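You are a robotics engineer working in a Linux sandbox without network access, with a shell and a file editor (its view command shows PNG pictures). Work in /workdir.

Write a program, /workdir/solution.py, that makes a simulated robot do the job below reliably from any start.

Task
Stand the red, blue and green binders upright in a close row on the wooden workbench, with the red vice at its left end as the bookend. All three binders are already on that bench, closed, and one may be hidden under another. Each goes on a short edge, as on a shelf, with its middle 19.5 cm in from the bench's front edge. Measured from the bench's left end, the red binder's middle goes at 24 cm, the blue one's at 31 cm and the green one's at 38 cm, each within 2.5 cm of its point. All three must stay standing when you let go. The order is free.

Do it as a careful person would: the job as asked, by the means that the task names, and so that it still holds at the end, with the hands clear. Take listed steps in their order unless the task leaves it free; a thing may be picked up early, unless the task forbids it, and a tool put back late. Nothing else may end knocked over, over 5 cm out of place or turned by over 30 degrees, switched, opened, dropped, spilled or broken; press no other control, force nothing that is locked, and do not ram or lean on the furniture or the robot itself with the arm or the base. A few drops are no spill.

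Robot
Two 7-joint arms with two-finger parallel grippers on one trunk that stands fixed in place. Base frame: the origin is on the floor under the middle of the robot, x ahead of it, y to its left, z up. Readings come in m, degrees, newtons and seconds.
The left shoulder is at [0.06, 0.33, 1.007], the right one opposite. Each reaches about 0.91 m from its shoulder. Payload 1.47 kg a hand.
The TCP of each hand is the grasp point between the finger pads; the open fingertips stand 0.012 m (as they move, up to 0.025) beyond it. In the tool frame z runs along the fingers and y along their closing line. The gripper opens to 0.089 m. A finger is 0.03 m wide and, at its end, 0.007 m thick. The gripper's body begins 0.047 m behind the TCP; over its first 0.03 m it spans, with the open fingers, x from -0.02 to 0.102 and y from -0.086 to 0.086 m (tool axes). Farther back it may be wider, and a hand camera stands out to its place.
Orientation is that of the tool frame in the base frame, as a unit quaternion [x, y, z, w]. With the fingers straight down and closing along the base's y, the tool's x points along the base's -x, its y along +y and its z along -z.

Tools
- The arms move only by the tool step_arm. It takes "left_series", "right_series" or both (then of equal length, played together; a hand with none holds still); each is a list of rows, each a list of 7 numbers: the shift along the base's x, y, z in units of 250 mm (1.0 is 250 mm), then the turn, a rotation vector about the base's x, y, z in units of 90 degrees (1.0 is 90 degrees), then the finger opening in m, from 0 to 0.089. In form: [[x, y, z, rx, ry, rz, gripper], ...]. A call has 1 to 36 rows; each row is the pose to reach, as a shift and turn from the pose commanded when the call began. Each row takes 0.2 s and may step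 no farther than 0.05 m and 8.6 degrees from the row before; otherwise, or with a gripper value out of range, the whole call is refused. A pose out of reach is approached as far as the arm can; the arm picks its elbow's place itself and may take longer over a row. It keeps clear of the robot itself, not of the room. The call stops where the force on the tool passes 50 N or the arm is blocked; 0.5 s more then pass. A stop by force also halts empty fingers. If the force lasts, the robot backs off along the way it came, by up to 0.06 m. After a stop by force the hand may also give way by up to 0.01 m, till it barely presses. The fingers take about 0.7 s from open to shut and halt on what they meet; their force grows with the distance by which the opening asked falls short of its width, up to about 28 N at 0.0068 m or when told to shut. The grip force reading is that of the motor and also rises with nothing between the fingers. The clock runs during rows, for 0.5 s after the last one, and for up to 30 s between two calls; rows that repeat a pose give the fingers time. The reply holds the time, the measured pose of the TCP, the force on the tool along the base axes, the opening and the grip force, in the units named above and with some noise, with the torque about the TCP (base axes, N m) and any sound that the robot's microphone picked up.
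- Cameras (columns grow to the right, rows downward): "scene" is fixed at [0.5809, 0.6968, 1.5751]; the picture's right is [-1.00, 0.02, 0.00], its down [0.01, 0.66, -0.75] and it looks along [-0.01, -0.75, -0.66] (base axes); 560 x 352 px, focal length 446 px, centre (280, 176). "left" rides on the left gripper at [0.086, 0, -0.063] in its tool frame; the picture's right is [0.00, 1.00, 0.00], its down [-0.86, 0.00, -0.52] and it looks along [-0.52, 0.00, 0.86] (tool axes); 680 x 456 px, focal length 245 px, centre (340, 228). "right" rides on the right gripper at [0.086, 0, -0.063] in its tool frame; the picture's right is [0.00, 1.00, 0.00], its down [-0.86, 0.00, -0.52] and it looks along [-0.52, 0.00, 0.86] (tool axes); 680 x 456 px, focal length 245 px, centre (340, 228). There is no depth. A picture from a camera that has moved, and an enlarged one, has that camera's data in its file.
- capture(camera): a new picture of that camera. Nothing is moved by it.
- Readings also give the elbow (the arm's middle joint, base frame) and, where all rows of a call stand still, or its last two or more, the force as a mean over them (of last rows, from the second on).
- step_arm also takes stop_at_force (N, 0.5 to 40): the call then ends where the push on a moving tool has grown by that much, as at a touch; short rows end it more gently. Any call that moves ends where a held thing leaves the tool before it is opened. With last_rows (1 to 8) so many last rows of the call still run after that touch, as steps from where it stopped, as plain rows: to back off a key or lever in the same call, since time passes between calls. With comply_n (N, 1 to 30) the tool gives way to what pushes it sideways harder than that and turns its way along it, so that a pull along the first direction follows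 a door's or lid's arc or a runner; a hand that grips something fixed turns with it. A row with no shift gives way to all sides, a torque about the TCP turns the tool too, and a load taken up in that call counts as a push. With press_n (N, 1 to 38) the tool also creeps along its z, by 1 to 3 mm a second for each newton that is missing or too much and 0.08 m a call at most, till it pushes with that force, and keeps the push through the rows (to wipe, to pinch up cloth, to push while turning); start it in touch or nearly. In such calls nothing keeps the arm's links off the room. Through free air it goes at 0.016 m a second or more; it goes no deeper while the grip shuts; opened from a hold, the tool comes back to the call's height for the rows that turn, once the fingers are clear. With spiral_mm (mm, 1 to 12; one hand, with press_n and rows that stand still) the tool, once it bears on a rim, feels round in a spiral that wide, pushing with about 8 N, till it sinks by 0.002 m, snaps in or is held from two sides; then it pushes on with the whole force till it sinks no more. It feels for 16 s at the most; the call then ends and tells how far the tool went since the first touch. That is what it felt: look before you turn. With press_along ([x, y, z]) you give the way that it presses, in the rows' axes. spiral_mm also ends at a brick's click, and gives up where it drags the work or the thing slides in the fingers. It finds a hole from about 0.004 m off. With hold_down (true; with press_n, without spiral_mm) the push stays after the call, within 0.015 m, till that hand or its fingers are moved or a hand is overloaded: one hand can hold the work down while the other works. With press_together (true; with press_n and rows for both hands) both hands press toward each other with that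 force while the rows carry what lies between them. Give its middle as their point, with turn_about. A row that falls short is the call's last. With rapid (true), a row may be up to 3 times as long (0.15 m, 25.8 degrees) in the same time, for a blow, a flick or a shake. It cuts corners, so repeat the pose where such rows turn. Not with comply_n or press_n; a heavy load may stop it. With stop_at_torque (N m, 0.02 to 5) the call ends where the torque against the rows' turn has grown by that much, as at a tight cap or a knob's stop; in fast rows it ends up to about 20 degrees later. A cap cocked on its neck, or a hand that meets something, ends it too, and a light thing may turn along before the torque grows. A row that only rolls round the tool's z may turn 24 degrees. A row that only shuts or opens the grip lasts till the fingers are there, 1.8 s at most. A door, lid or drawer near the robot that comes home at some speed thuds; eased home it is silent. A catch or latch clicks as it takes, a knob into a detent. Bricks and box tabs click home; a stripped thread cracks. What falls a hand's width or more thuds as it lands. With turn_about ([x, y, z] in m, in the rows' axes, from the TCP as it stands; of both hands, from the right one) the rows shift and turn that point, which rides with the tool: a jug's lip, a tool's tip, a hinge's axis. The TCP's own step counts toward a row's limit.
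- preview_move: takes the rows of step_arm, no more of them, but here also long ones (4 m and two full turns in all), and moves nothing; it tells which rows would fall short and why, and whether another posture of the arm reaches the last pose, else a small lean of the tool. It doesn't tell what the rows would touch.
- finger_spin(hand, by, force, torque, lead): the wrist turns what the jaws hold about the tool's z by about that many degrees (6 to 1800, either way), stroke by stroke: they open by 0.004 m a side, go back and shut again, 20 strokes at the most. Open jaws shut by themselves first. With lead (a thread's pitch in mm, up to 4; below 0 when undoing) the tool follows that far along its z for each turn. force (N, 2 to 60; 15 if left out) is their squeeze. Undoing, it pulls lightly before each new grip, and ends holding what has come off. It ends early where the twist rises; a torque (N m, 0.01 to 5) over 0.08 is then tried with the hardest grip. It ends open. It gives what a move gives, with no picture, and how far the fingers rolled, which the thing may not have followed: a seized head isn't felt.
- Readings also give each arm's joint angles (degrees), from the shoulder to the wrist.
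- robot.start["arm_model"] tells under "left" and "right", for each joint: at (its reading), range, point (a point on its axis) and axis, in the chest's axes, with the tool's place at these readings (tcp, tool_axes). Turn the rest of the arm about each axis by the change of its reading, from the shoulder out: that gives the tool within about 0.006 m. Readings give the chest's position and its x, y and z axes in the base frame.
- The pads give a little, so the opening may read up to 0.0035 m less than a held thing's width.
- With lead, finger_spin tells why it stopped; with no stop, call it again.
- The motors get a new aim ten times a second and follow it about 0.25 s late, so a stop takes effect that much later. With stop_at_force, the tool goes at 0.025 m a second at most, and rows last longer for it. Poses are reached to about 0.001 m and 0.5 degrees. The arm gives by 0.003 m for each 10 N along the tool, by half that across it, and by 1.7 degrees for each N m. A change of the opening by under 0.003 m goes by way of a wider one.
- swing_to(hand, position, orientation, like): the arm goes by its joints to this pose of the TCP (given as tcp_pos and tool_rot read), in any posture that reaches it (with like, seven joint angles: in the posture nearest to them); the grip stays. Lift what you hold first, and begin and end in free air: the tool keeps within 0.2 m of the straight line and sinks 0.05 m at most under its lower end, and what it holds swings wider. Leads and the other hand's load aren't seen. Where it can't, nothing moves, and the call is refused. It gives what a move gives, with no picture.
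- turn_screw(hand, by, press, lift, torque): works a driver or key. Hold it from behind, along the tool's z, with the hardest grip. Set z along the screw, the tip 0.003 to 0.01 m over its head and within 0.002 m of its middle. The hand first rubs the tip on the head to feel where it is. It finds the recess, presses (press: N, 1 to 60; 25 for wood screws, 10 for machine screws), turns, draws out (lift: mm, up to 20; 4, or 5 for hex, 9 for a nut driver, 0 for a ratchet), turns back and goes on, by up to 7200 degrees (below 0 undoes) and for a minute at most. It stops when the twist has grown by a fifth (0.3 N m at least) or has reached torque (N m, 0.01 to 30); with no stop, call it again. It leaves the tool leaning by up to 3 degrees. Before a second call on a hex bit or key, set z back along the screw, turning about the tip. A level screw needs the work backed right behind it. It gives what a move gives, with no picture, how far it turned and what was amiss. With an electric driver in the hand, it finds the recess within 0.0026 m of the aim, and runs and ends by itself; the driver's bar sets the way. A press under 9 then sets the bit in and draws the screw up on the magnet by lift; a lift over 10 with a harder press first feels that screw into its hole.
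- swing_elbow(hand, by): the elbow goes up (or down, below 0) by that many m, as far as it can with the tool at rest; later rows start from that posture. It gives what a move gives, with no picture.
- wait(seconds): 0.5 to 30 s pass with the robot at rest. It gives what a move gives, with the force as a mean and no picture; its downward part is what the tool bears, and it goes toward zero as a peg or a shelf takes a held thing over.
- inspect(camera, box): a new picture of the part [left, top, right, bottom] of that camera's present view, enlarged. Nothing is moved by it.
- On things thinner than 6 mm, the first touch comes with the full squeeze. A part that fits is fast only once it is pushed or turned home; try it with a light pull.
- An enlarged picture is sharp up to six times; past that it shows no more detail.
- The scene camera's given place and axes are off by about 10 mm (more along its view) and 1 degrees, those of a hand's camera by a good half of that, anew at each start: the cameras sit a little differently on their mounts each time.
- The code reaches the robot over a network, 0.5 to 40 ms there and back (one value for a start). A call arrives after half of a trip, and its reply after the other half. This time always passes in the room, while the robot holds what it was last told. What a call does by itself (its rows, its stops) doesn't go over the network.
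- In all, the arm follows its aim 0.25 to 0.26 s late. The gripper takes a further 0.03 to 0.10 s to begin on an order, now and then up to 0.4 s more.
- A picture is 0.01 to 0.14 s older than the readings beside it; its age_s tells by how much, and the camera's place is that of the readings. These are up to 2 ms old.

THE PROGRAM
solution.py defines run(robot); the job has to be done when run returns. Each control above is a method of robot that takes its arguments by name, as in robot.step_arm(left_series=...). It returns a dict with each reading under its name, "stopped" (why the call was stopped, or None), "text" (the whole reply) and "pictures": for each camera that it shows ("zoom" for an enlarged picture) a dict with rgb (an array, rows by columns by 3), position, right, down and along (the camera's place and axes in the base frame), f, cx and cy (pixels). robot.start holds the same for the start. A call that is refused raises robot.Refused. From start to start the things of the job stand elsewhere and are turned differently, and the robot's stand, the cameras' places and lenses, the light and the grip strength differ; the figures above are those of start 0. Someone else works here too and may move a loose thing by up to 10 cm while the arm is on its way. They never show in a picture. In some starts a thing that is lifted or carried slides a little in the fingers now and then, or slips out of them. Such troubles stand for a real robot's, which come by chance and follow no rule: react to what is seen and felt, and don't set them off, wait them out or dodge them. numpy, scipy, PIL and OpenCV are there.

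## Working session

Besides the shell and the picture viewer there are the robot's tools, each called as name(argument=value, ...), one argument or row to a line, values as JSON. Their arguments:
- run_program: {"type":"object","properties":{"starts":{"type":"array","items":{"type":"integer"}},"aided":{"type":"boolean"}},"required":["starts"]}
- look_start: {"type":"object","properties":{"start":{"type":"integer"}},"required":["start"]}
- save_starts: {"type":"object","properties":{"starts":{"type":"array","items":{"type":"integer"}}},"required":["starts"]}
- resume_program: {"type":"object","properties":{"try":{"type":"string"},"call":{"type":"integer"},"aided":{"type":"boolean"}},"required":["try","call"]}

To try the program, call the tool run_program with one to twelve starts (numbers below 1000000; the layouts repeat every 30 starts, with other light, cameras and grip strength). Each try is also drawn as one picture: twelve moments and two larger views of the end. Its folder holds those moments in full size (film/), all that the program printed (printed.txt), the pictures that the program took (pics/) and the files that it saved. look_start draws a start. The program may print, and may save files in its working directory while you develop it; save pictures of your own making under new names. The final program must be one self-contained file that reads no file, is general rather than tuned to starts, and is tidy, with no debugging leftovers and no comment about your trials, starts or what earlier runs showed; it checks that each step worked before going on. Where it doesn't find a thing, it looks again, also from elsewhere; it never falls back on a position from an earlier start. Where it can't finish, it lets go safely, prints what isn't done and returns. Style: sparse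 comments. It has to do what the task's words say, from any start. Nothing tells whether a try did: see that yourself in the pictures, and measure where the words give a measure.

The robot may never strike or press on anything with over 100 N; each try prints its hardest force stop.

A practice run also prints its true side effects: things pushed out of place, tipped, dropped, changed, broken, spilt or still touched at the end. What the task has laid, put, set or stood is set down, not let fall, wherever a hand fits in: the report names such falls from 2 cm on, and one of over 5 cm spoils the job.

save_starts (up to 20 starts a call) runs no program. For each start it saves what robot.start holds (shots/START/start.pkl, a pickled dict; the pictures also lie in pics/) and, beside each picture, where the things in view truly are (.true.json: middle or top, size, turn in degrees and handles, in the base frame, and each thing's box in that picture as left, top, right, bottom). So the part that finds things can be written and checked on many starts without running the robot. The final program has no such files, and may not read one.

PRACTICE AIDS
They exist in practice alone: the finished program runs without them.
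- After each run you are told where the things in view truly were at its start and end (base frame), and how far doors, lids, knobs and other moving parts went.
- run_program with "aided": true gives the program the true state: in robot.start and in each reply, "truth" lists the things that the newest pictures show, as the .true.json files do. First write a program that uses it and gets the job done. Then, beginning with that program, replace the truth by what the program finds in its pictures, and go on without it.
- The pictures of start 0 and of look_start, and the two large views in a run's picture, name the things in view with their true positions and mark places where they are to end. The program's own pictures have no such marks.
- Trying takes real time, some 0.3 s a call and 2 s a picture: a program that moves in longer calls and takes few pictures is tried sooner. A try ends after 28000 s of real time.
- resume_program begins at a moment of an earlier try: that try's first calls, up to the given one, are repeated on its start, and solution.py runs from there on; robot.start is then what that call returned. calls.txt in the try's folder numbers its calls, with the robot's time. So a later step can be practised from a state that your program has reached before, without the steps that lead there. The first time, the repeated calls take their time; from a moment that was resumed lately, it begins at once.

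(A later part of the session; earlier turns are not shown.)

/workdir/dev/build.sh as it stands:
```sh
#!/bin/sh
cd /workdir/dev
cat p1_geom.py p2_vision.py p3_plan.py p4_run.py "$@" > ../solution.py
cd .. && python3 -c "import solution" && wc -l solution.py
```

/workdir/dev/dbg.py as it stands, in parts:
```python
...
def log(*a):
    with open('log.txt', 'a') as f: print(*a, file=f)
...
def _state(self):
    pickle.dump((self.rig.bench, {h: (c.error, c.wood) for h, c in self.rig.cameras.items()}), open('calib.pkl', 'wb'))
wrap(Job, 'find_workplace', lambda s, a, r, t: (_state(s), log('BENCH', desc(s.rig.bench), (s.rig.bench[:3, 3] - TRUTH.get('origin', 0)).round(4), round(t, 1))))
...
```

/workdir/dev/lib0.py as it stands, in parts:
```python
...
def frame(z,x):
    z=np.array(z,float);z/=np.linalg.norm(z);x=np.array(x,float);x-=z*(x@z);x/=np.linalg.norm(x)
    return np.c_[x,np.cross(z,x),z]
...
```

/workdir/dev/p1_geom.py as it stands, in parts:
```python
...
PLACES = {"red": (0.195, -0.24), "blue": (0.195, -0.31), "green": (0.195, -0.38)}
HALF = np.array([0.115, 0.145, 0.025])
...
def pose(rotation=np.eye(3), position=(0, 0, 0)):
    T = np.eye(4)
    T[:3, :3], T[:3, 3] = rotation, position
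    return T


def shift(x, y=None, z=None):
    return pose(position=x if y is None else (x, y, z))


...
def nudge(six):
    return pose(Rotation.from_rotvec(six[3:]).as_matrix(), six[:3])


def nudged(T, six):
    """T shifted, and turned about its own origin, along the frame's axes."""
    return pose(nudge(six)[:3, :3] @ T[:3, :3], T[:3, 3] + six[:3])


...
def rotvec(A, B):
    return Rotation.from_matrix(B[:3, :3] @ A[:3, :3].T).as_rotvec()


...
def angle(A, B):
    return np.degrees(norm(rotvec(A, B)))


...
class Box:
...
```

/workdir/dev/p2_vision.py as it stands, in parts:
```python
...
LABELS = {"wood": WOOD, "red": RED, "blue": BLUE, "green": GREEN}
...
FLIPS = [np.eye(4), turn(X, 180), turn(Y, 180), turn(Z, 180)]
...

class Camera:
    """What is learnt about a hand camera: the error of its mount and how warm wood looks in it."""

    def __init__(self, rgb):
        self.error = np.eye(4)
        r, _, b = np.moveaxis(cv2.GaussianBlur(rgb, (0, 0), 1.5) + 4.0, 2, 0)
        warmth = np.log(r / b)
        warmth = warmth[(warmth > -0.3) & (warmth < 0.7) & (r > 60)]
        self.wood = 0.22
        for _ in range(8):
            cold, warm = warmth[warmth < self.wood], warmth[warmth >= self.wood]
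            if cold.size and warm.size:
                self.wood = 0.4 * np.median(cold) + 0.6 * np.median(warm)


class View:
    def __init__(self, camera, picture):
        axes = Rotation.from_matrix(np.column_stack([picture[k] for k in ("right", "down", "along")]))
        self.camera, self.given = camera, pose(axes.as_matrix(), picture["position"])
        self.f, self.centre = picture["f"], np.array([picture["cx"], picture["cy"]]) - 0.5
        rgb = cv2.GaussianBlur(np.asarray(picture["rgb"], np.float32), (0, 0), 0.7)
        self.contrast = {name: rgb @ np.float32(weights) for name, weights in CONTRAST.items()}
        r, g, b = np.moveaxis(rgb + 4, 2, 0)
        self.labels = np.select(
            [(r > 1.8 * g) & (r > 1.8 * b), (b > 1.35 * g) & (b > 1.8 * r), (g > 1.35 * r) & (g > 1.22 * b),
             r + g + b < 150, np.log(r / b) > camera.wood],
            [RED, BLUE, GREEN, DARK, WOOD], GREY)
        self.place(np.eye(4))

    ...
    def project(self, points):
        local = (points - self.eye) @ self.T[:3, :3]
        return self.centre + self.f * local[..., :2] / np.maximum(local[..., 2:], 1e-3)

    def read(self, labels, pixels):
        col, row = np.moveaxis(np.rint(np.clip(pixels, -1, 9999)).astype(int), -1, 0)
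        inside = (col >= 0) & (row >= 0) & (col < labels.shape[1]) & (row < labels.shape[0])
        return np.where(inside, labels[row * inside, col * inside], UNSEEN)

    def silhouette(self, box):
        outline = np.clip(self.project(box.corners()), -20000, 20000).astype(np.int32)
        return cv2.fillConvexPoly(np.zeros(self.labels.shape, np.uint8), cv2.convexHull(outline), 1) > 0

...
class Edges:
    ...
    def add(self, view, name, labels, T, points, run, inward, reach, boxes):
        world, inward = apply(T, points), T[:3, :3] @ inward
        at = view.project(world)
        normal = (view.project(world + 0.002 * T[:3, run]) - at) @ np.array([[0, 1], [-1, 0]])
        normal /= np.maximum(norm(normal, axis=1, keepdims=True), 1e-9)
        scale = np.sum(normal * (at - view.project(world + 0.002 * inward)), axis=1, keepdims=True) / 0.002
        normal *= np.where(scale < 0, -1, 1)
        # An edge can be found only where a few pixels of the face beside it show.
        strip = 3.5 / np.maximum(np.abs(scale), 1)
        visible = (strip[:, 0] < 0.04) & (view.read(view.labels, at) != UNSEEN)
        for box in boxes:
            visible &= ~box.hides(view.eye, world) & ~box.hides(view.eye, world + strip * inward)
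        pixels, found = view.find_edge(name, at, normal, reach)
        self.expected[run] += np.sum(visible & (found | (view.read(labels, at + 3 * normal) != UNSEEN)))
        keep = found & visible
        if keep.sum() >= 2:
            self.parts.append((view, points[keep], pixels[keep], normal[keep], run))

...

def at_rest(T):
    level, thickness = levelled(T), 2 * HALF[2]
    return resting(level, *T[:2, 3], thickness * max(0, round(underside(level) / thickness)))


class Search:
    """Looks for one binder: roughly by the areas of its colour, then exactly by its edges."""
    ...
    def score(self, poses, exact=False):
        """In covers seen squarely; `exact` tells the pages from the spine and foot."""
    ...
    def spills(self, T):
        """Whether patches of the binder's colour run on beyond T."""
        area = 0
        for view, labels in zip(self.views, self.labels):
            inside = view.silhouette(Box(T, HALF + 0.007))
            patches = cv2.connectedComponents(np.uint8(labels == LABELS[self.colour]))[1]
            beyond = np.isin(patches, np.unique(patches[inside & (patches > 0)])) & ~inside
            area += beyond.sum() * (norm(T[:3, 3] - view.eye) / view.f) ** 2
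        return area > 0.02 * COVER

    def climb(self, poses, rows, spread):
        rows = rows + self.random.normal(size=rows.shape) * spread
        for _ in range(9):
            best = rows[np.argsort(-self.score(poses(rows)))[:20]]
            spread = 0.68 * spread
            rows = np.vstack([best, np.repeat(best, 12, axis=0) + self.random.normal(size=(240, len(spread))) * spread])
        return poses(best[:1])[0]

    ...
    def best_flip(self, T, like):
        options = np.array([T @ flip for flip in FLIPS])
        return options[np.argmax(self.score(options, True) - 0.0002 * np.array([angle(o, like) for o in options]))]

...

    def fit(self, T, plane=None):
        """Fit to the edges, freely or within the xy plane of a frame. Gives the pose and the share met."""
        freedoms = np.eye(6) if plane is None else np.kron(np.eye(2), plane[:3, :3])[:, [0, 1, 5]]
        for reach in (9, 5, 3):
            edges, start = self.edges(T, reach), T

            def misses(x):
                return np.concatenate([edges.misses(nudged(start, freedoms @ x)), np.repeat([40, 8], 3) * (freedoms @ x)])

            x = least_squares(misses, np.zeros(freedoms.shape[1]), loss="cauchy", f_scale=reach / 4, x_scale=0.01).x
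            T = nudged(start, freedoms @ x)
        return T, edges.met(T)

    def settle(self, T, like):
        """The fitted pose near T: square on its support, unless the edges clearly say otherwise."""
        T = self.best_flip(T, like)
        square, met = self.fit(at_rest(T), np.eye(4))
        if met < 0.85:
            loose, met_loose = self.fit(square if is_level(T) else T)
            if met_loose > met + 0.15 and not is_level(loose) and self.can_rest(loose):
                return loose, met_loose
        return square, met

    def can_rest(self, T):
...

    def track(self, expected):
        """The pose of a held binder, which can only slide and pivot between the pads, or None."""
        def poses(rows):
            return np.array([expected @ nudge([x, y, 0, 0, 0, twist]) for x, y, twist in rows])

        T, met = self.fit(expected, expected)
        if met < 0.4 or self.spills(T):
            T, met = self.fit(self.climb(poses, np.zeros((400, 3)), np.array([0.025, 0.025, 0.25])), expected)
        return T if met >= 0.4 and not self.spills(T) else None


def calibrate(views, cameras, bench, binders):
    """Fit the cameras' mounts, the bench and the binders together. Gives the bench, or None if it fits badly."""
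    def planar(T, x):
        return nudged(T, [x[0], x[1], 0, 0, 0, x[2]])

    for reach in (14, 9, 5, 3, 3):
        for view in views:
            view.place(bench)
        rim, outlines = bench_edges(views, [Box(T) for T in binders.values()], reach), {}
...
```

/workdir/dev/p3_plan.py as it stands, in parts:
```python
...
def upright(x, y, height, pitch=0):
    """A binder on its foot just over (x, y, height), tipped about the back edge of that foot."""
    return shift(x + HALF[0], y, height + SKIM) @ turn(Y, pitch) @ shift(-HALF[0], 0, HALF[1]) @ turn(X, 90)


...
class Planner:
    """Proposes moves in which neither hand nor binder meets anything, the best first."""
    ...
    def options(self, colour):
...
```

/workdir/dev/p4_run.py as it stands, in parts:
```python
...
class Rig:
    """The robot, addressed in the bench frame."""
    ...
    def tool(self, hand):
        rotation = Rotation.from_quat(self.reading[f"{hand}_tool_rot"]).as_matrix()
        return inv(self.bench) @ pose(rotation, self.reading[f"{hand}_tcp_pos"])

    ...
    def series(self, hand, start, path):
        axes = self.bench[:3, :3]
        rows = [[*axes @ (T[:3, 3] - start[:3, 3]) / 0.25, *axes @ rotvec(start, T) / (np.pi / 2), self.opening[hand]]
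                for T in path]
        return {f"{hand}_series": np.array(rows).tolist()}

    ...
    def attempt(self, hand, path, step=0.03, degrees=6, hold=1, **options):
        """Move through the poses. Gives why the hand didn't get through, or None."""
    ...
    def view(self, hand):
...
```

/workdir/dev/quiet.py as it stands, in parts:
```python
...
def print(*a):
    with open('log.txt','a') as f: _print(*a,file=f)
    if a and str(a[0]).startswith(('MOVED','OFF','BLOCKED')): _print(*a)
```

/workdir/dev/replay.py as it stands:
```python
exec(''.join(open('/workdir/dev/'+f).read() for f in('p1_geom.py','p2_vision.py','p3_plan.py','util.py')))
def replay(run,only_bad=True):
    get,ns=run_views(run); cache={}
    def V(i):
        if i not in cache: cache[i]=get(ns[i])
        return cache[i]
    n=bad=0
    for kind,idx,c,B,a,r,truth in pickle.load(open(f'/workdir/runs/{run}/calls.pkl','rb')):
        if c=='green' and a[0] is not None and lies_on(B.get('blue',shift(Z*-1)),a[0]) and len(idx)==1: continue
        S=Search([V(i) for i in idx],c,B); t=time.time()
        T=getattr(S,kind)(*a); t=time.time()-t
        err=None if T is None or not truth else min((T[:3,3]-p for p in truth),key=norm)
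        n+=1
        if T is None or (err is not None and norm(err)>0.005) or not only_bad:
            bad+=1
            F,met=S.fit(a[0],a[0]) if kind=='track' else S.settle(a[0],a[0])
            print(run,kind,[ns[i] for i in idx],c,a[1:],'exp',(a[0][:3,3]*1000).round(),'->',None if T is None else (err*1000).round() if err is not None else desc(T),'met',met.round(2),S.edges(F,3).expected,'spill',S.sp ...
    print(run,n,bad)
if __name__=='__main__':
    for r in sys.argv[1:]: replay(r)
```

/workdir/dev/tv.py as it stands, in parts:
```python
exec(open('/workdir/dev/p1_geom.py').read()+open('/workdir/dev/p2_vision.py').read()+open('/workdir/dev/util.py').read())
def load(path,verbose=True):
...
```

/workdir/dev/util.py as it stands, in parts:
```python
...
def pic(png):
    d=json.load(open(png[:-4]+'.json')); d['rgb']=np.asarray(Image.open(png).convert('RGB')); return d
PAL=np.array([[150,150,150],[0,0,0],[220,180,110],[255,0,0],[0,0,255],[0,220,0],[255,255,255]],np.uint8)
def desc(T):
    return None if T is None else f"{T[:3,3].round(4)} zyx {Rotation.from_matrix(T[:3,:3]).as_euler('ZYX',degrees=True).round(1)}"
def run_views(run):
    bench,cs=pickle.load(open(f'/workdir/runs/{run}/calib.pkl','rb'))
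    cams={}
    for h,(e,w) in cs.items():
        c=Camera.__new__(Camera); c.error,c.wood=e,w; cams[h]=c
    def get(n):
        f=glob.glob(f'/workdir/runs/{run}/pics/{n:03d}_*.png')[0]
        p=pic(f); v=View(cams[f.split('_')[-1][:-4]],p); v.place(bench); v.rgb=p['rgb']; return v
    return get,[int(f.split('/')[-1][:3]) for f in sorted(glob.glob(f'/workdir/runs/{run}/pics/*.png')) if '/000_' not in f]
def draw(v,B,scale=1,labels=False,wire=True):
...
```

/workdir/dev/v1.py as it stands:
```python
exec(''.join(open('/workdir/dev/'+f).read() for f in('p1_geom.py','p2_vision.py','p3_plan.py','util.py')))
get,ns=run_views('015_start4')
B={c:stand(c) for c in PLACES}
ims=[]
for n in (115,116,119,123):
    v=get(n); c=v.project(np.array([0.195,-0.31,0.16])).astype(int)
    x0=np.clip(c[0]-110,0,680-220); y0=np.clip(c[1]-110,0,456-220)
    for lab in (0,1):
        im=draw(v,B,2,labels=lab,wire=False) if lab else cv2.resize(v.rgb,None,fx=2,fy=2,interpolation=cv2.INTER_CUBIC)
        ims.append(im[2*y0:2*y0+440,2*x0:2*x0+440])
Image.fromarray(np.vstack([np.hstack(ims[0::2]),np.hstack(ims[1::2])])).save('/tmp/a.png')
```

```bash
cd /workdir; cp -r dev /tmp/dev_backup_1; python3 - <<'E'
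import re
p='dev/p2_vision.py'; s=open(p).read()
old=s[s.index('class Camera:'):s.index('class View:')]
new='''class Camera:
    """What is learnt about a hand camera: the error of its mount, and its colour cast from a view of floor and wood."""

    def __init__(self, rgb):
        self.error = np.eye(4)
        colours = cv2.GaussianBlur(rgb, (0, 0), 1.5).reshape(-1, 3) + 4.0
        warmth = np.log(colours[:, 0] / colours[:, 2])
        usable, divide = (warmth > -0.3) & (warmth < 0.7) & (colours[:, 0] > 60), 0.22
        for _ in range(8):
            grey, wood = usable & (warmth < divide), usable & (warmth >= divide)
            if grey.any() and wood.any():
                divide = 0.4 * np.median(warmth[grey]) + 0.6 * np.median(warmth[wood])
        self.gains = np.median(colours[grey, 1:2] / colours[grey], axis=0) if grey.any() else np.ones(3)


'''
s=s.replace(old,new)
s=s.replace('rgb = cv2.GaussianBlur(np.asarray(picture["rgb"], np.float32), (0, 0), 0.7)','rgb = cv2.GaussianBlur(np.float32(picture["rgb"] * camera.gains), (0, 0), 0.7)')
s=s.replace('r + g + b < 150, np.log(r / b) > camera.wood]','r + g + b < 150, r > 1.27 * b]')
old=s[s.index('    def track(self, expected):'):s.index('def calibrate(')]
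new='''    def track(self, expected):
        """The pose of a held binder, which can only slide and pivot between the pads, or None."""
        def poses(rows):
            return np.array([expected @ nudge([x, y, 0, 0, 0, twist]) for x, y, twist in rows])

        T, met = self.fit(self.best_flip(expected, expected), expected)
        if met < 0.6 or self.spills(T):
            guess = self.climb(poses, np.zeros((400, 3)), np.array([0.025, 0.025, 0.25]))
            T, met = self.fit(self.best_flip(guess, expected), expected)
        return labelled_like(T, expected) if met > 0.6 and not self.spills(T) else None


'''
s=s.replace(old,new)
s=s.replace('''def at_rest(T):''','''def labelled_like(T, like):
    return min((T @ flip for flip in FLIPS), key=lambda option: angle(option, like))


def at_rest(T):''')
open(p,'w').write(s)
p='dev/util.py'; s=open(p).read()
s=s.replace("c=Camera.__new__(Camera); c.error,c.wood=e,w; cams[h]=c","f=[f for f in sorted(glob.glob(f'/workdir/runs/{run}/pics/*_{h}.png')) if '/000_' not in f][0]\n        c=Camera(pic(f)['rgb']); c.error=e; cams[h]=c")
open(p,'w').write(s)
p='dev/dbg.py'; s=open(p).read()
s=s.replace("(c.error, c.wood)","(c.error, c.gains)")
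open(p,'w').write(s)
p='dev/replay.py'; s=open(p).read()
s=s.replace("S.fit(a[0],a[0]) if kind","S.fit(S.best_flip(a[0],a[0]),a[0]) if kind")
s=s.replace("and len(idx)==1: continue",": continue")
open(p,'w').write(s)
E
(python3 dev/replay.py 015_start7 015_start4 015_start22 015_start0  2>&1 | cut -c1-200 > /tmp/r1 &  python3 dev/replay.py 015_start1 015_start3 015_start8 014_start2 014_start5 2>&1 | cut -c1-200 > /tmp/r2; wait); cat /tmp/r1 /tmp/r2; python3 dev/v1.py
```

```text
015_start7 track [73] blue () exp [  90. -605.  231.] -> None met 0.43 [56. 72. 12.] spill False 0.5
015_start7 track [86] blue () exp [ 195. -310.  145.] -> None met 0.34 [29. 38.  0.] spill False 0.4
015_start7 track [117] green () exp [  71. -614.  148.] -> None met 0.5 [56. 36.  0.] spill False 0.5
015_start7 track [120] green () exp [  70. -381.  148.] -> None met 0.0 [44. 38.  0.] spill False 0.4
015_start7 track [122] green () exp [ 194. -379.  145.] -> None met 0.56 [28. 27.  9.] spill False 0.5
015_start7 locate [154, 155] blue (True,) exp [ 195. -311.  145.] -> None met 0.38 [56.  6.  0.] spill False 4.0
015_start7 54 6
015_start4 track [52] red () exp [ 196. -239.  147.] -> None met 0.56 [56. 55.  0.] spill False 0.3
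015_start4 track [83] blue () exp [ 197. -310.  147.] -> None met 0.15 [29. 24.  0.] spill False 0.3
015_start4 locate [96] blue (False,) exp [ 195. -308.  145.] -> None met 0.34 [29. 38.  0.] spill False 0.1
015_start4 track [107] green () exp [ 195. -382.  147.] -> None met 0.32 [29. 38.  0.] spill False 0.3
015_start4 locate [115, 116] blue (True,) exp [ 195. -308.  145.] -> None met 0.22 [57. 40.  0.] spill False 3.6
015_start4 41 5
015_start22 track [83] blue () exp [ 195. -308.  146.] -> None met 0.47 [29. 38.  0.] spill False 0.3
015_start22 track [108] green () exp [ 195. -380.  147.] -> None met 0.14 [29. 27.  0.] spill False 0.3
015_start22 35 2
015_start0 track [81] blue () exp [ 195. -308.  146.] -> None met 0.17 [28. 21.  0.] spill False 0.3
015_start0 locate [95] blue (False,) exp [ 195. -309.  145.] -> None met 0.46 [29. 39.  0.] spill False 0.1
015_start0 track [105] green () exp [ 195. -380.  148.] -> None met 0.13 [29. 38.  0.] spill False 0.3
015_start0 35 3
015_start1 track [52] red () exp [ 195. -240.  147.] -> [-0.  3.  4.] met 0.77 [56. 56.  0.] spill False 0.1
015_start1 track [72] blue () exp [  90. -605.  232.] -> None met 0.43 [56. 72. 12.] spill False 0.5
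015_start1 track [75] blue () exp [ 122. -400.  183.] -> [16.  2. -5.] met 0.63 [48. 46. 12.] spill False 0.1
015_start1 track [85] blue () exp [ 193. -309.  147.] -> None met 0.21 [29. 24.  0.] spill False 0.3
015_start1 locate [99] blue (False,) exp [ 194. -312.  145.] -> None met 0.16 [29. 31.  0.] spill False 0.1
015_start1 track [105] green () exp [  71. -614.  147.] -> [-0.  5.  3.] met 0.93 [53. 60.  0.] spill False 0.1
015_start1 track [109] green () exp [ 194. -379.  147.] -> None met 0.05 [29. 38.  6.] spill False 0.5
015_start1 locate [118, 119] blue (True,) exp [ 194. -312.  145.] -> None met 0.18 [57. 23.  0.] spill False 4.3
015_start1 38 8
015_start3 track [81] blue () exp [ 196. -311.  146.] -> None met 0.41 [29. 39.  0.] spill False 0.5
015_start3 track [105] green () exp [ 195. -380.  147.] -> None met 0.31 [29. 17.  0.] spill False 0.4
015_start3 35 2
015_start8 track [84] blue () exp [ 192. -304.  148.] -> None met 0.48 [29. 33.  0.] spill False 0.3
015_start8 locate [98] blue (False,) exp [ 193. -303.  145.] -> None met 0.31 [29. 36.  0.] spill False 0.1
015_start8 track [108] green () exp [ 193. -376.  149.] -> None met 0.47 [29. 30.  0.] spill False 0.3
015_start8 locate [117, 118] blue (True,) exp [ 193. -303.  145.] -> None met 0.34 [57. 38.  0.] spill False 3.1
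015_start8 38 4
014_start2 track [81] blue () exp [ 197. -310.  147.] -> None met 0.54 [29. 39.  0.] spill False 0.4
014_start2 35 1
014_start5 track [83] blue () exp [ 195. -310.  144.] -> None met 0.11 [29. 36.  0.] spill False 0.3
014_start5 locate [97] blue (False,) exp [ 193. -311.  145.] -> None met 0.5 [29. 38.  0.] spill False 0.1
014_start5 track [107] green () exp [ 195. -380.  147.] -> None met 0.25 [29. 21.  0.] spill False 0.3
014_start5 locate [116, 117] blue (True,) exp [ 193. -311.  145.] -> None met 0.28 [57. 40.  0.] spill False 3.5
014_start5 38 4
```

View /tmp/a.png

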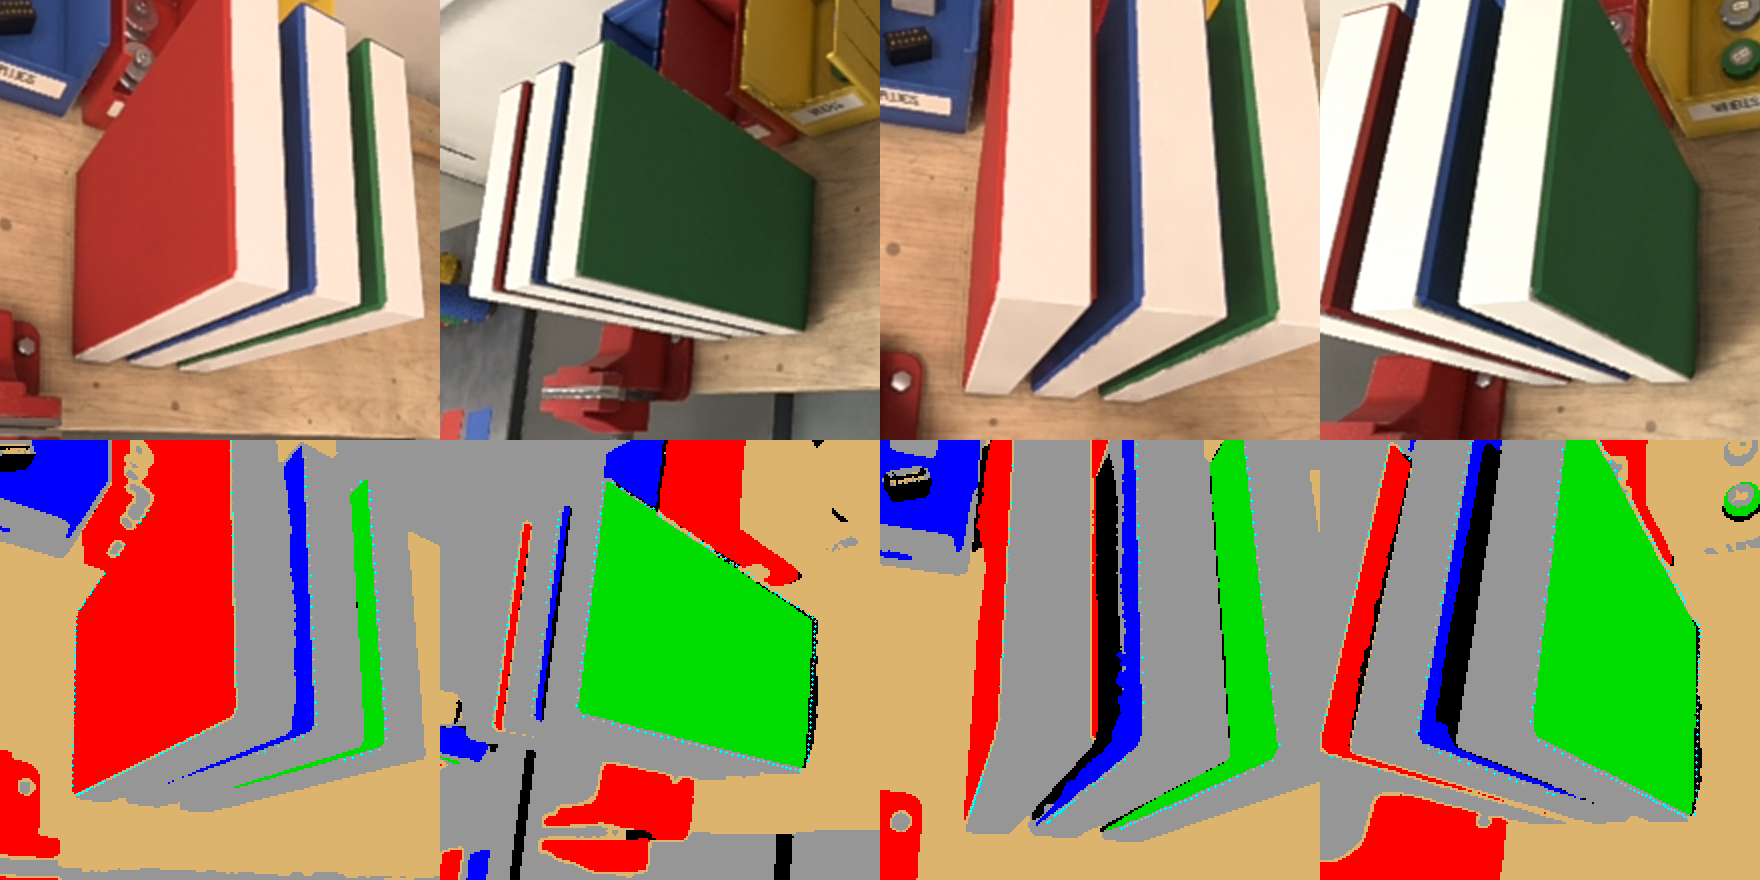

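```bash
cd /workdir; cat > dev/v2.py <<'E'
exec(''.join(open('/workdir/dev/'+f).read() for f in('p1_geom.py','p2_vision.py','p3_plan.py','util.py')))
ims=[]
for run,n in [a.split(':') for a in sys.argv[1:]]:
    n=int(n); get,ns=run_views(run)
    for kind,idx,c,B,a,r,truth in pickle.load(open(f'/workdir/runs/{run}/calls.pkl','rb')):
        if kind=='track' and ns[idx[0]]==n:
            v=get(n); S=Search([v],c,B); E=a[0]
            print(desc(E),S.score(np.array([E@f for f in FLIPS]),True),[S.fit(E@f,E)[1].round(2) for f in FLIPS])
            p=v.project(E[:3,3]).astype(int); x0=np.clip(p[0]-110,0,680-220); y0=np.clip(p[1]-110,0,456-220)
            for lab in (0,1):
                im=draw(v,{c:S.best_flip(E,E)},2,labels=lab,wire=not lab)
                ims.append(im[2*y0:2*y0+440,2*x0:2*x0+440])
Image.fromarray(np.vstack([np.hstack(ims[0::2]),np.hstack(ims[1::2])])).save('/tmp/a.png')
E
python3 dev/v2.py 015_start7:73 015_start7:117 015_start7:120 015_start1:75
```

```text
[ 0.0901 -0.6047  0.2309] zyx [-179.8  -25.5   90.1] [0.4568 0.4461 0.4809 0.4703] [np.float64(0.43), np.float64(0.43), np.float64(0.93), np.float64(0.46)]
[ 0.0705 -0.614   0.1478] zyx [-180.    -0.1   90.3] [0.3583 0.3227 0.3586 0.323 ] [np.float64(0.5), np.float64(0.5), np.float64(0.5), np.float64(0.5)]
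[ 0.0699 -0.3811  0.148 ] zyx [179.6   0.1  90.2] [0.3144 0.2064 0.3154 0.2074] [np.float64(0.0), np.float64(0.25), np.float64(0.64), np.float64(0.36)]
[ 0.1221 -0.3999  0.1828] zyx [-179.6  -25.    90. ] [0.4555 0.4188 0.4645 0.4278] [np.float64(0.63), np.float64(0.42), np.float64(0.89), np.float64(0.44)]
```

View /tmp/a.png

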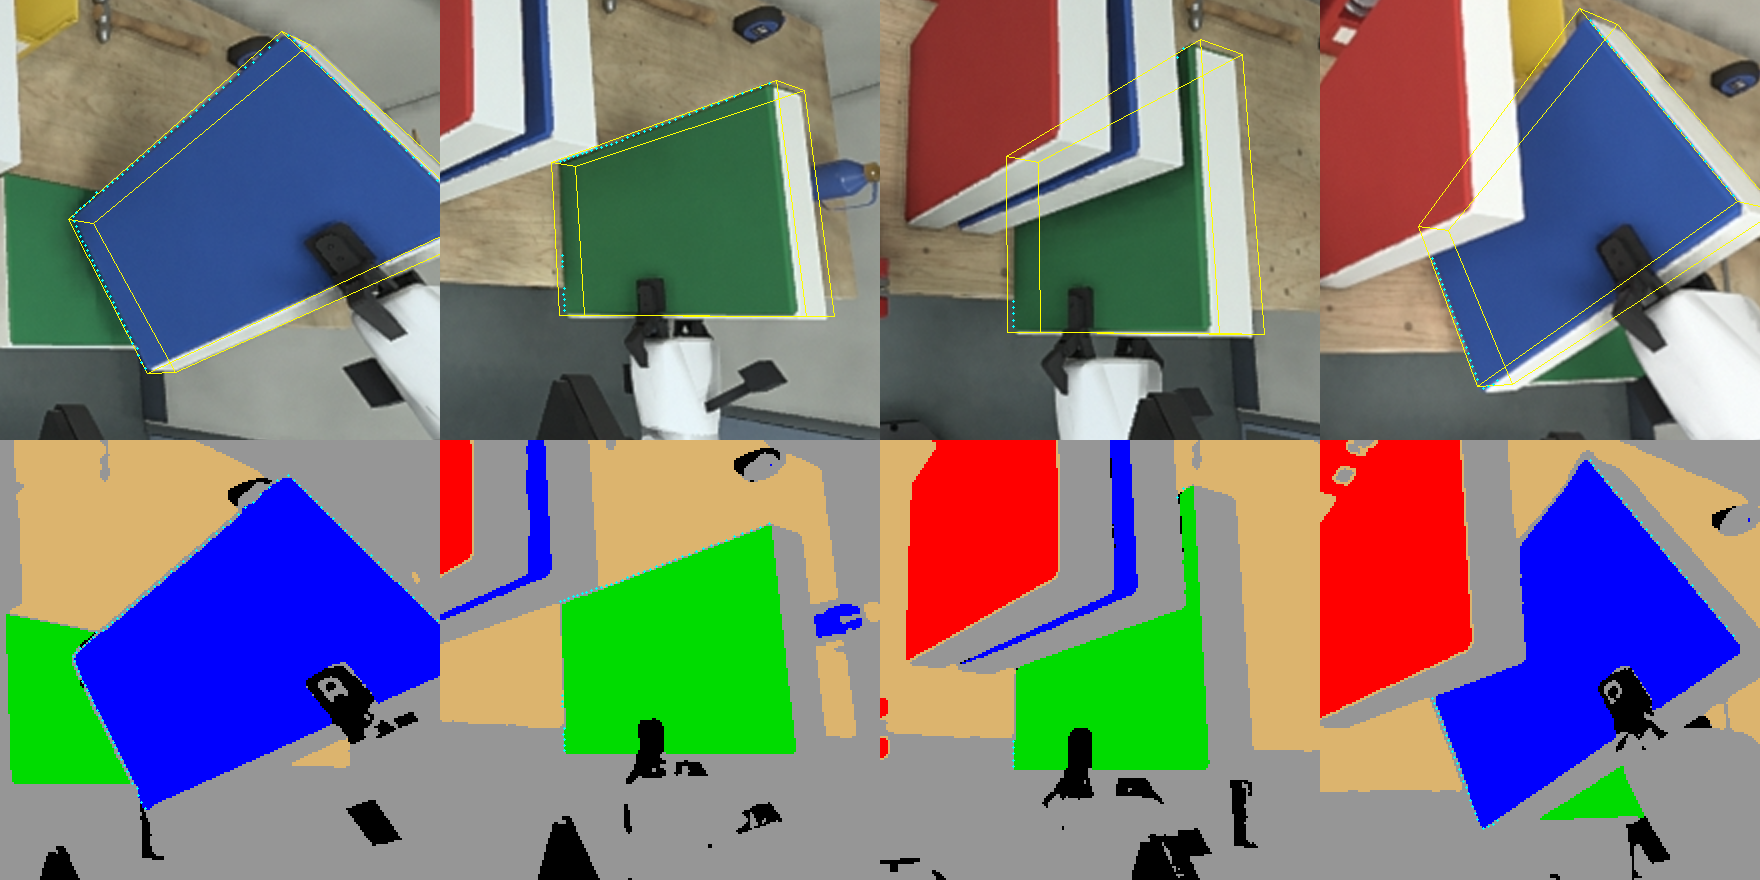

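```bash
cd /workdir; python3 - <<'E'
p='dev/p2_vision.py'; s=open(p).read()
s=s.replace("self.score(options, True) - 0.0002 * np.array","self.score(options, True) - 1e-5 * np.array")
s=s.replace("strip = 3.5 / np.maximum","strip = 5 / np.maximum")
old=s[s.index('    def fit(self, T, plane=None):'):s.index('    def settle(')]
new='''    def fit(self, T, plane=None):
        """Fit to the edges, freely or keeping to the xy plane of a frame. Gives the pose and the share met."""
        axes = np.kron(np.eye(2), np.eye(3) if plane is None else plane[:3, :3])
        stiffness = (40, 40, 40, 8, 8, 8) if plane is None else (40, 40, 2000, 400, 400, 8)
        for reach in (9, 5, 3):
            edges, start = self.edges(T, reach), T

            def misses(x):
                return np.concatenate([edges.misses(nudged(start, axes @ x)), stiffness * x])

            T = nudged(start, axes @ least_squares(misses, np.zeros(6), loss="cauchy", f_scale=reach / 4,
                                                   x_scale=0.01).x)
        return T, edges.met(T)

'''
s=s.replace(old,new)
s=s.replace("""                return loose, met_loose
        return square, met
""","""                return loose, met_loose
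        return at_rest(square), met
""")
s=s.replace("""        return labelled_like(T, expected) if met > 0.6 and not self.spills(T) else None
""","""        if met < 0.6 or self.spills(T):
            return None
        slip = inv(expected) @ labelled_like(T, expected)
        return poses([(*slip[:2, 3], rotvec(np.eye(4), slip)[2])])[0]
""")
open(p,'w').write(s)
E
cat > dev/rall.sh <<'E'
#!/bin/bash
# replay many runs on two CPUs
cd /workdir; printf "%s\n" "$@" | OMP_NUM_THREADS=1 xargs -P2 -I{} sh -c 'python3 dev/replay.py {} > /tmp/rep_{} 2>&1'; for r in "$@"; do cut -c1-200 /tmp/rep_$r; done
E
chmod +x dev/rall.sh; dev/rall.sh $(cd runs; ls -d 014_* 015_*)
```

```text
014_start2 35 0
014_start5 38 0
015_start0 track [81] blue () exp [ 195. -308.  146.] -> None met 0.38 [28.  6.  0.] spill False 0.6
015_start0 35 1
015_start1 track [75] blue () exp [ 122. -400.  183.] -> None met 0.89 [50. 47.  0.] spill True 0.5
015_start1 track [109] green () exp [ 194. -379.  147.] -> None met 0.38 [28.  5.  0.] spill False 0.5
015_start1 38 2
015_start22 track [83] blue () exp [ 195. -308.  146.] -> None met 0.47 [29. 38.  0.] spill False 0.4
015_start22 35 1
015_start3 35 0
015_start4 41 0
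015_start7 track [146] green () exp [ 196. -382.  146.] -> None met 0.5 [28.  4.  0.] spill False 0.5
015_start7 locate [154, 155] blue (True,) exp [ 195. -311.  145.] -> None met 0.38 [56.  6.  0.] spill False 4.4
015_start7 54 2
015_start8 38 0
```

```bash
cd /workdir; cat > dev/v3.py <<'E'
exec(''.join(open('/workdir/dev/'+f).read() for f in('p1_geom.py','p2_vision.py','p3_plan.py','util.py')))
run,n='015_start1',75
get,ns=run_views(run)
for kind,idx,c,B,a,r,truth in pickle.load(open(f'/workdir/runs/{run}/calls.pkl','rb')):
    if kind=='track' and ns[idx[0]]==n:
        v=get(n); S=Search([v],c,B); E=a[0]; T,m=S.fit(S.best_flip(E,E),E); print(desc(E),desc(T),m,truth)
        im=draw(v,{c:T},1); lab=PAL[S.labels[0]]
        Image.fromarray(np.hstack([im,lab])).save('/tmp/a.png')
E
python3 dev/v3.py
```

```text
[ 0.1221 -0.3999  0.1828] zyx [-179.6  -25.    90. ] [ 0.1156 -0.4008  0.1862] zyx [ 0.2 25.  90. ] 0.8936170212765957 [array([ 0.193, -0.243,  0.145]), array([ 0.116, -0.402,  0.184]), array([ 0.07 , -0.615,  0.025])]
```

View /tmp/a.png

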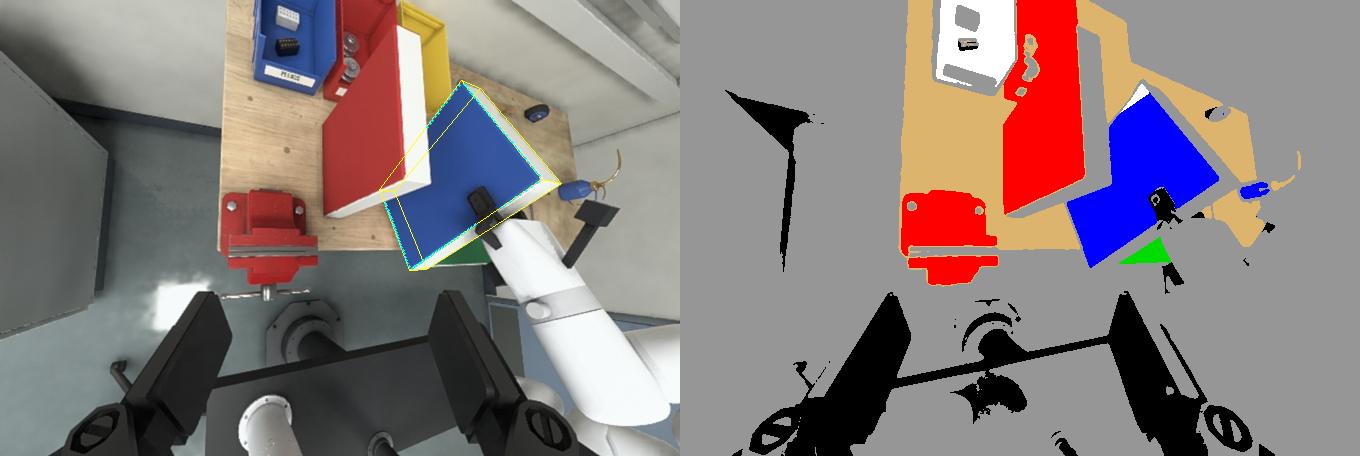

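```bash
cd /workdir; python3 - <<'E'
p='dev/p2_vision.py'; s=open(p).read()
old=s[s.index('            inside = view.silhouette(Box(T, HALF + 0.007))'):s.index('            area += beyond.sum()')]
new='''            core, whole = (view.silhouette(Box(T, HALF + margin)) for margin in (-0.005, 0.007))
            patches = cv2.connectedComponents(np.uint8(labels == LABELS[self.colour]))[1]
            beyond = np.isin(patches, np.unique(patches[core & (patches > 0)])) & ~whole
'''
s=s.replace(old,new); open(p,'w').write(s)
E
cat > dev/v4.py <<'E'
exec(''.join(open('/workdir/dev/'+f).read() for f in('p1_geom.py','p2_vision.py','p3_plan.py','util.py')))
get,ns=run_views('015_start1'); v=get(75)
R=np.column_stack([(0,1,0),(-0.856,0,-0.518),(-0.518,0,0.856)])
v.T=pose(R,(0.086,0,-0.063))@v.camera.error; v.eye=v.T[:3,3]
k=4
im=cv2.resize(np.uint8(255*(v.rgb/255.)**0.5),None,fx=k,fy=k,interpolation=cv2.INTER_CUBIC)
P=lambda p:tuple(int(x) for x in np.rint((v.project(np.array(p))+0.5)*k-0.5))
for s in(-1,1):
  for z in np.arange(0.012,-0.05,-0.01):
    for t in (0,0.007,0.014,0.021):
        cv2.circle(im,P((0.015,s*(0.0445+t),z)),3,(255,255,0) if t else (255,0,0),-1)
    cv2.circle(im,P((-0.015,s*0.0445,z)),3,(0,255,0),-1)
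Image.fromarray(np.hstack([im[270*k:456*k,20*k:240*k],im[270*k:456*k,420*k:640*k]])).save('/tmp/a.png')
E
python3 dev/v4.py
```

```text
(no output)
```

View /tmp/a.png

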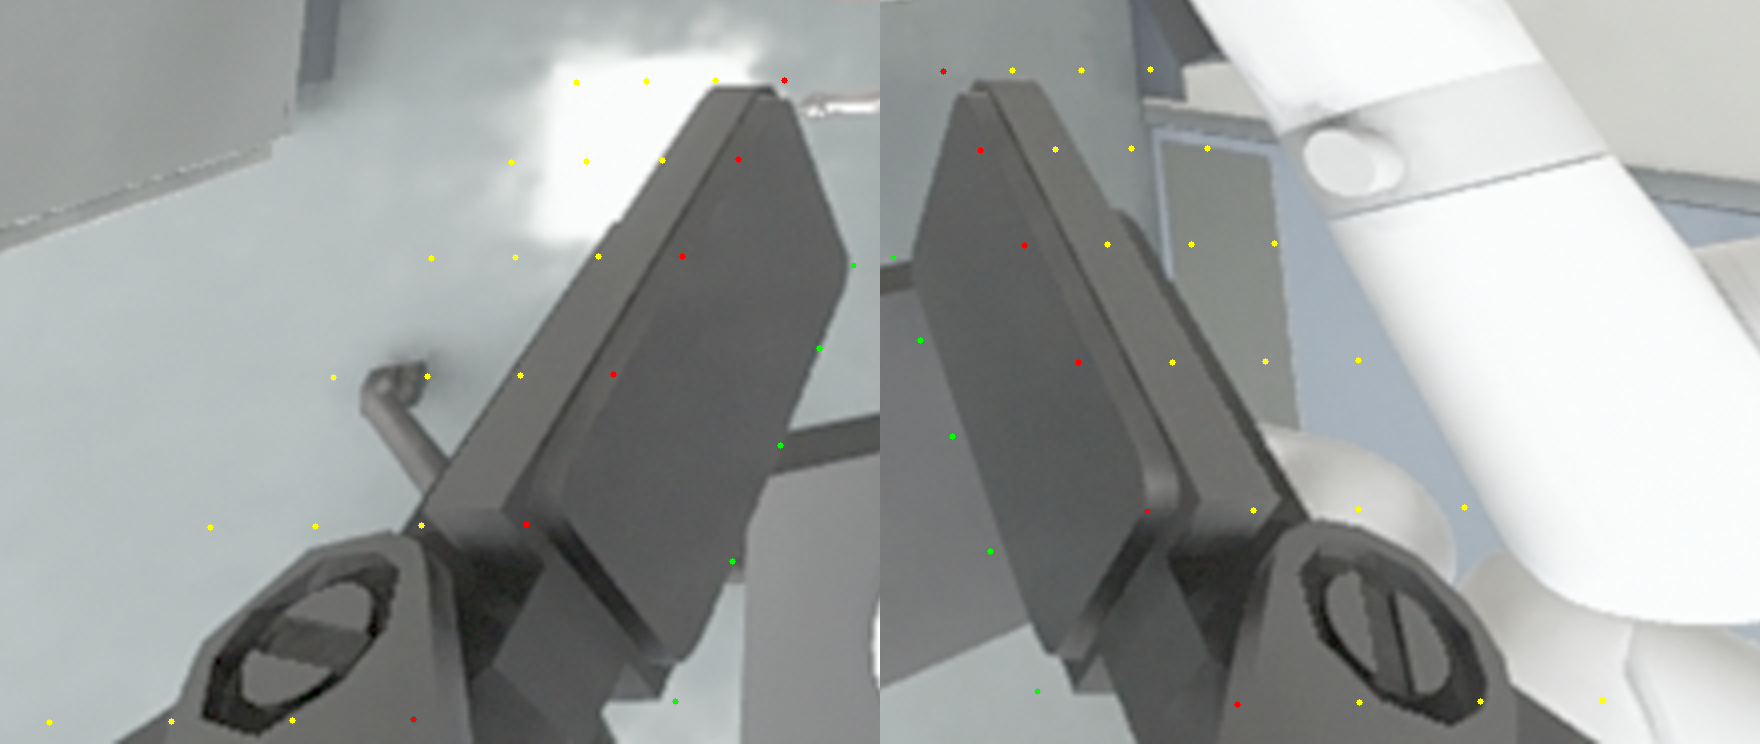

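```bash
cd /workdir; sed -n 74,82p runs/015_start7/calls.txt | cut -c1-200; cat > dev/x1.py <<'E'

def run(robot):
    rig = Rig(robot); rig.bench = shift(0.53, 0.5, 0.9)
    def show(tag):
        r = rig.reading; print(tag, np.round(r['right_joint angles']).astype(int), r['right_elbow'], (rig.tool('right')[:3,3]*1000).round(), r['stopped'])
    B = {'red': upright(*PLACES['red'], 0), 'blue': upright(*PLACES['blue'], 0), 'green': shift(0.07, -0.615, 0.025)}
    plan = next(Planner(B, -0.5).options('green'))
    def pre():
        way = plan.whole_way[3:]
        print('   ', robot.preview_move(**rig.series('right', rig.tool('right'), way))['text'][:200])
    show('start'); pre()
    for by in (0.3, 0.3):
        rig.reading = robot.swing_elbow(hand='right', by=by); show('elbow'); print(rig.reading['text'][-300:]); pre()
    for k in range(3):
        rig.attempt('right', [shift(0,0,0.1*(k%2))@plan.entry]); show('moved')
E
dev/build.sh x1.py
```

```text
74 145.1 s swing_to
75 145.1 s capture
76 145.2 s capture
77 145.6 s preview_move
78 151.5 s step_arm
79 151.5 s capture
80 153.0 s step_arm
81 154.9 s step_arm
82 156.2 s step_arm
1038 solution.py
```

resume_program(
  try="015_start7",
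  call=78,
  aided=true,
)

```text
start 7: the program ran to its end; ended at 158 s after 8 calls; force stops 0; side effects: none; picture: runs/016_start7/film.png
truly, at the start (base frame, m): report binder middle [0.6, 0.18, 0.925], turned 26.0 degrees; fitting bench top top [0.855, -0.25, 0.9], turned -90.0 degrees; report binder middle [0.59, -0.105, 0.975], turned 50.0 degrees; report binder middle [0.6, -0.115, 0.925], turned 20.0 degrees; vice screw bar middle [0.45, 0.41, 0.946], turned to -0.0 degrees (shut 0.0, open 200.0); vice jaw middle [0.524, 0.41, 0.97], slid to -0.0 (shut 0.0, open 0.08)
truly, at the end (base frame, m): report binder middle [0.726, 0.258, 1.045], turned 90.0 degrees; fitting bench top top [0.855, -0.25, 0.9], turned -90.0 degrees; report binder middle [0.725, 0.189, 1.045], turned 91.0 degrees; report binder middle [0.6, -0.115, 0.925], turned -1.0 degrees; left fitting bench drawer middle [0.728, 0.079, 0.778], slid to 0.0 (shut 0.0, open 0.415); vice jaw middle [0.524, 0.41, 0.97], slid to -0.0 (shut 0.0, open 0.08); vice screw bar middle [0.45, 0.41, 0.946], turned to -0.0 degrees (shut 0.0, open 200.0)
truly, parts that move: vice screw bar turns from 0 (shut) to 200 (open) degrees: -0 at the start, -0 to -0 on the way, -0 at the end; vice jaw slides from 0 (shut) to 80 (open) mm: -0 at the start, -0 to -0 on the way, -0 at the end; left fitting bench drawer slides from 0 (shut) to 415 (open) mm: 0 at the start, 0 to 0 on the way, 0 at the end
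start [ -34 -104  105  166   -6  -23   27] [-0.1455, -0.1317, 0.9224] [ -83. -614.   24.] None
    right hand would fall short: row 1, 2, 3, 4, 5, 6, 7, 8, 9, 10, 11, 12, 13, 14 (row 1: the arm would meet the robot's body; short by 0.044 m and 0.0 degrees; another posture of the arm reaches the las
elbow [-36 -98 111 166  16 -23   7] [-0.1423, -0.1189, 0.9491] [ -83. -614.   24.] None
888
right_gripper_force: 0.1
right_joint angles: [-36.0, -97.6, 111.3, 166.1, 16.1, -23.4, 6.9]
right_elbow: [-0.1423, -0.1189, 0.9491]
right hand out of reach, approached as far as the arm can: row 1
chest position: [0.0, -0.0, 1.0071]
chest axes: [[1.0, 0.0, 0.0], [0.0, 1.0, 0.0], [0.0, 0.0, 1.0]]
    right hand would fall short: row 1, 2, 3, 4, 5, 6, 7, 8, 9, 10, 11, 12, 13, 14 (row 1: the arm would meet the robot's body; short by 0.04 m and 0.0 degrees; another posture of the arm reaches the last
elbow [-36 -98 111 166  16 -23   7] [-0.1423, -0.1189, 0.9491] [ -83. -614.   24.] None
888
right_gripper_force: 0.0
right_joint angles: [-36.0, -97.7, 111.3, 166.1, 16.1, -23.4, 7.0]
right_elbow: [-0.1423, -0.1189, 0.9491]
right hand out of reach, approached as far as the arm can: row 1
chest position: [0.0, -0.0, 1.0071]
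chest axes: [[1.0, 0.0, 0.0], [0.0, 1.0, 0.0], [0.0, 0.0, 1.0]]
    right hand would fall short: row 1, 2, 3, 4, 5, 6, 7, 8, 9, 10, 11, 12, 13, 14 (row 1: the arm would meet the robot's body; short by 0.04 m and 0.0 degrees; another posture of the arm reaches the last
moved [-36 -98 112 166  16 -22   7] [-0.1472, -0.1206, 0.9452] [ -83. -615.   24.] None
moved [-39 -94  79 168 -23 -28  15] [-0.1392, -0.1053, 0.994] [ -83. -617.  126.] None
moved [ -34 -106  104  166  -11  -23   31] [-0.1446, -0.1328, 0.9156] [ -83. -615.   26.] None
```

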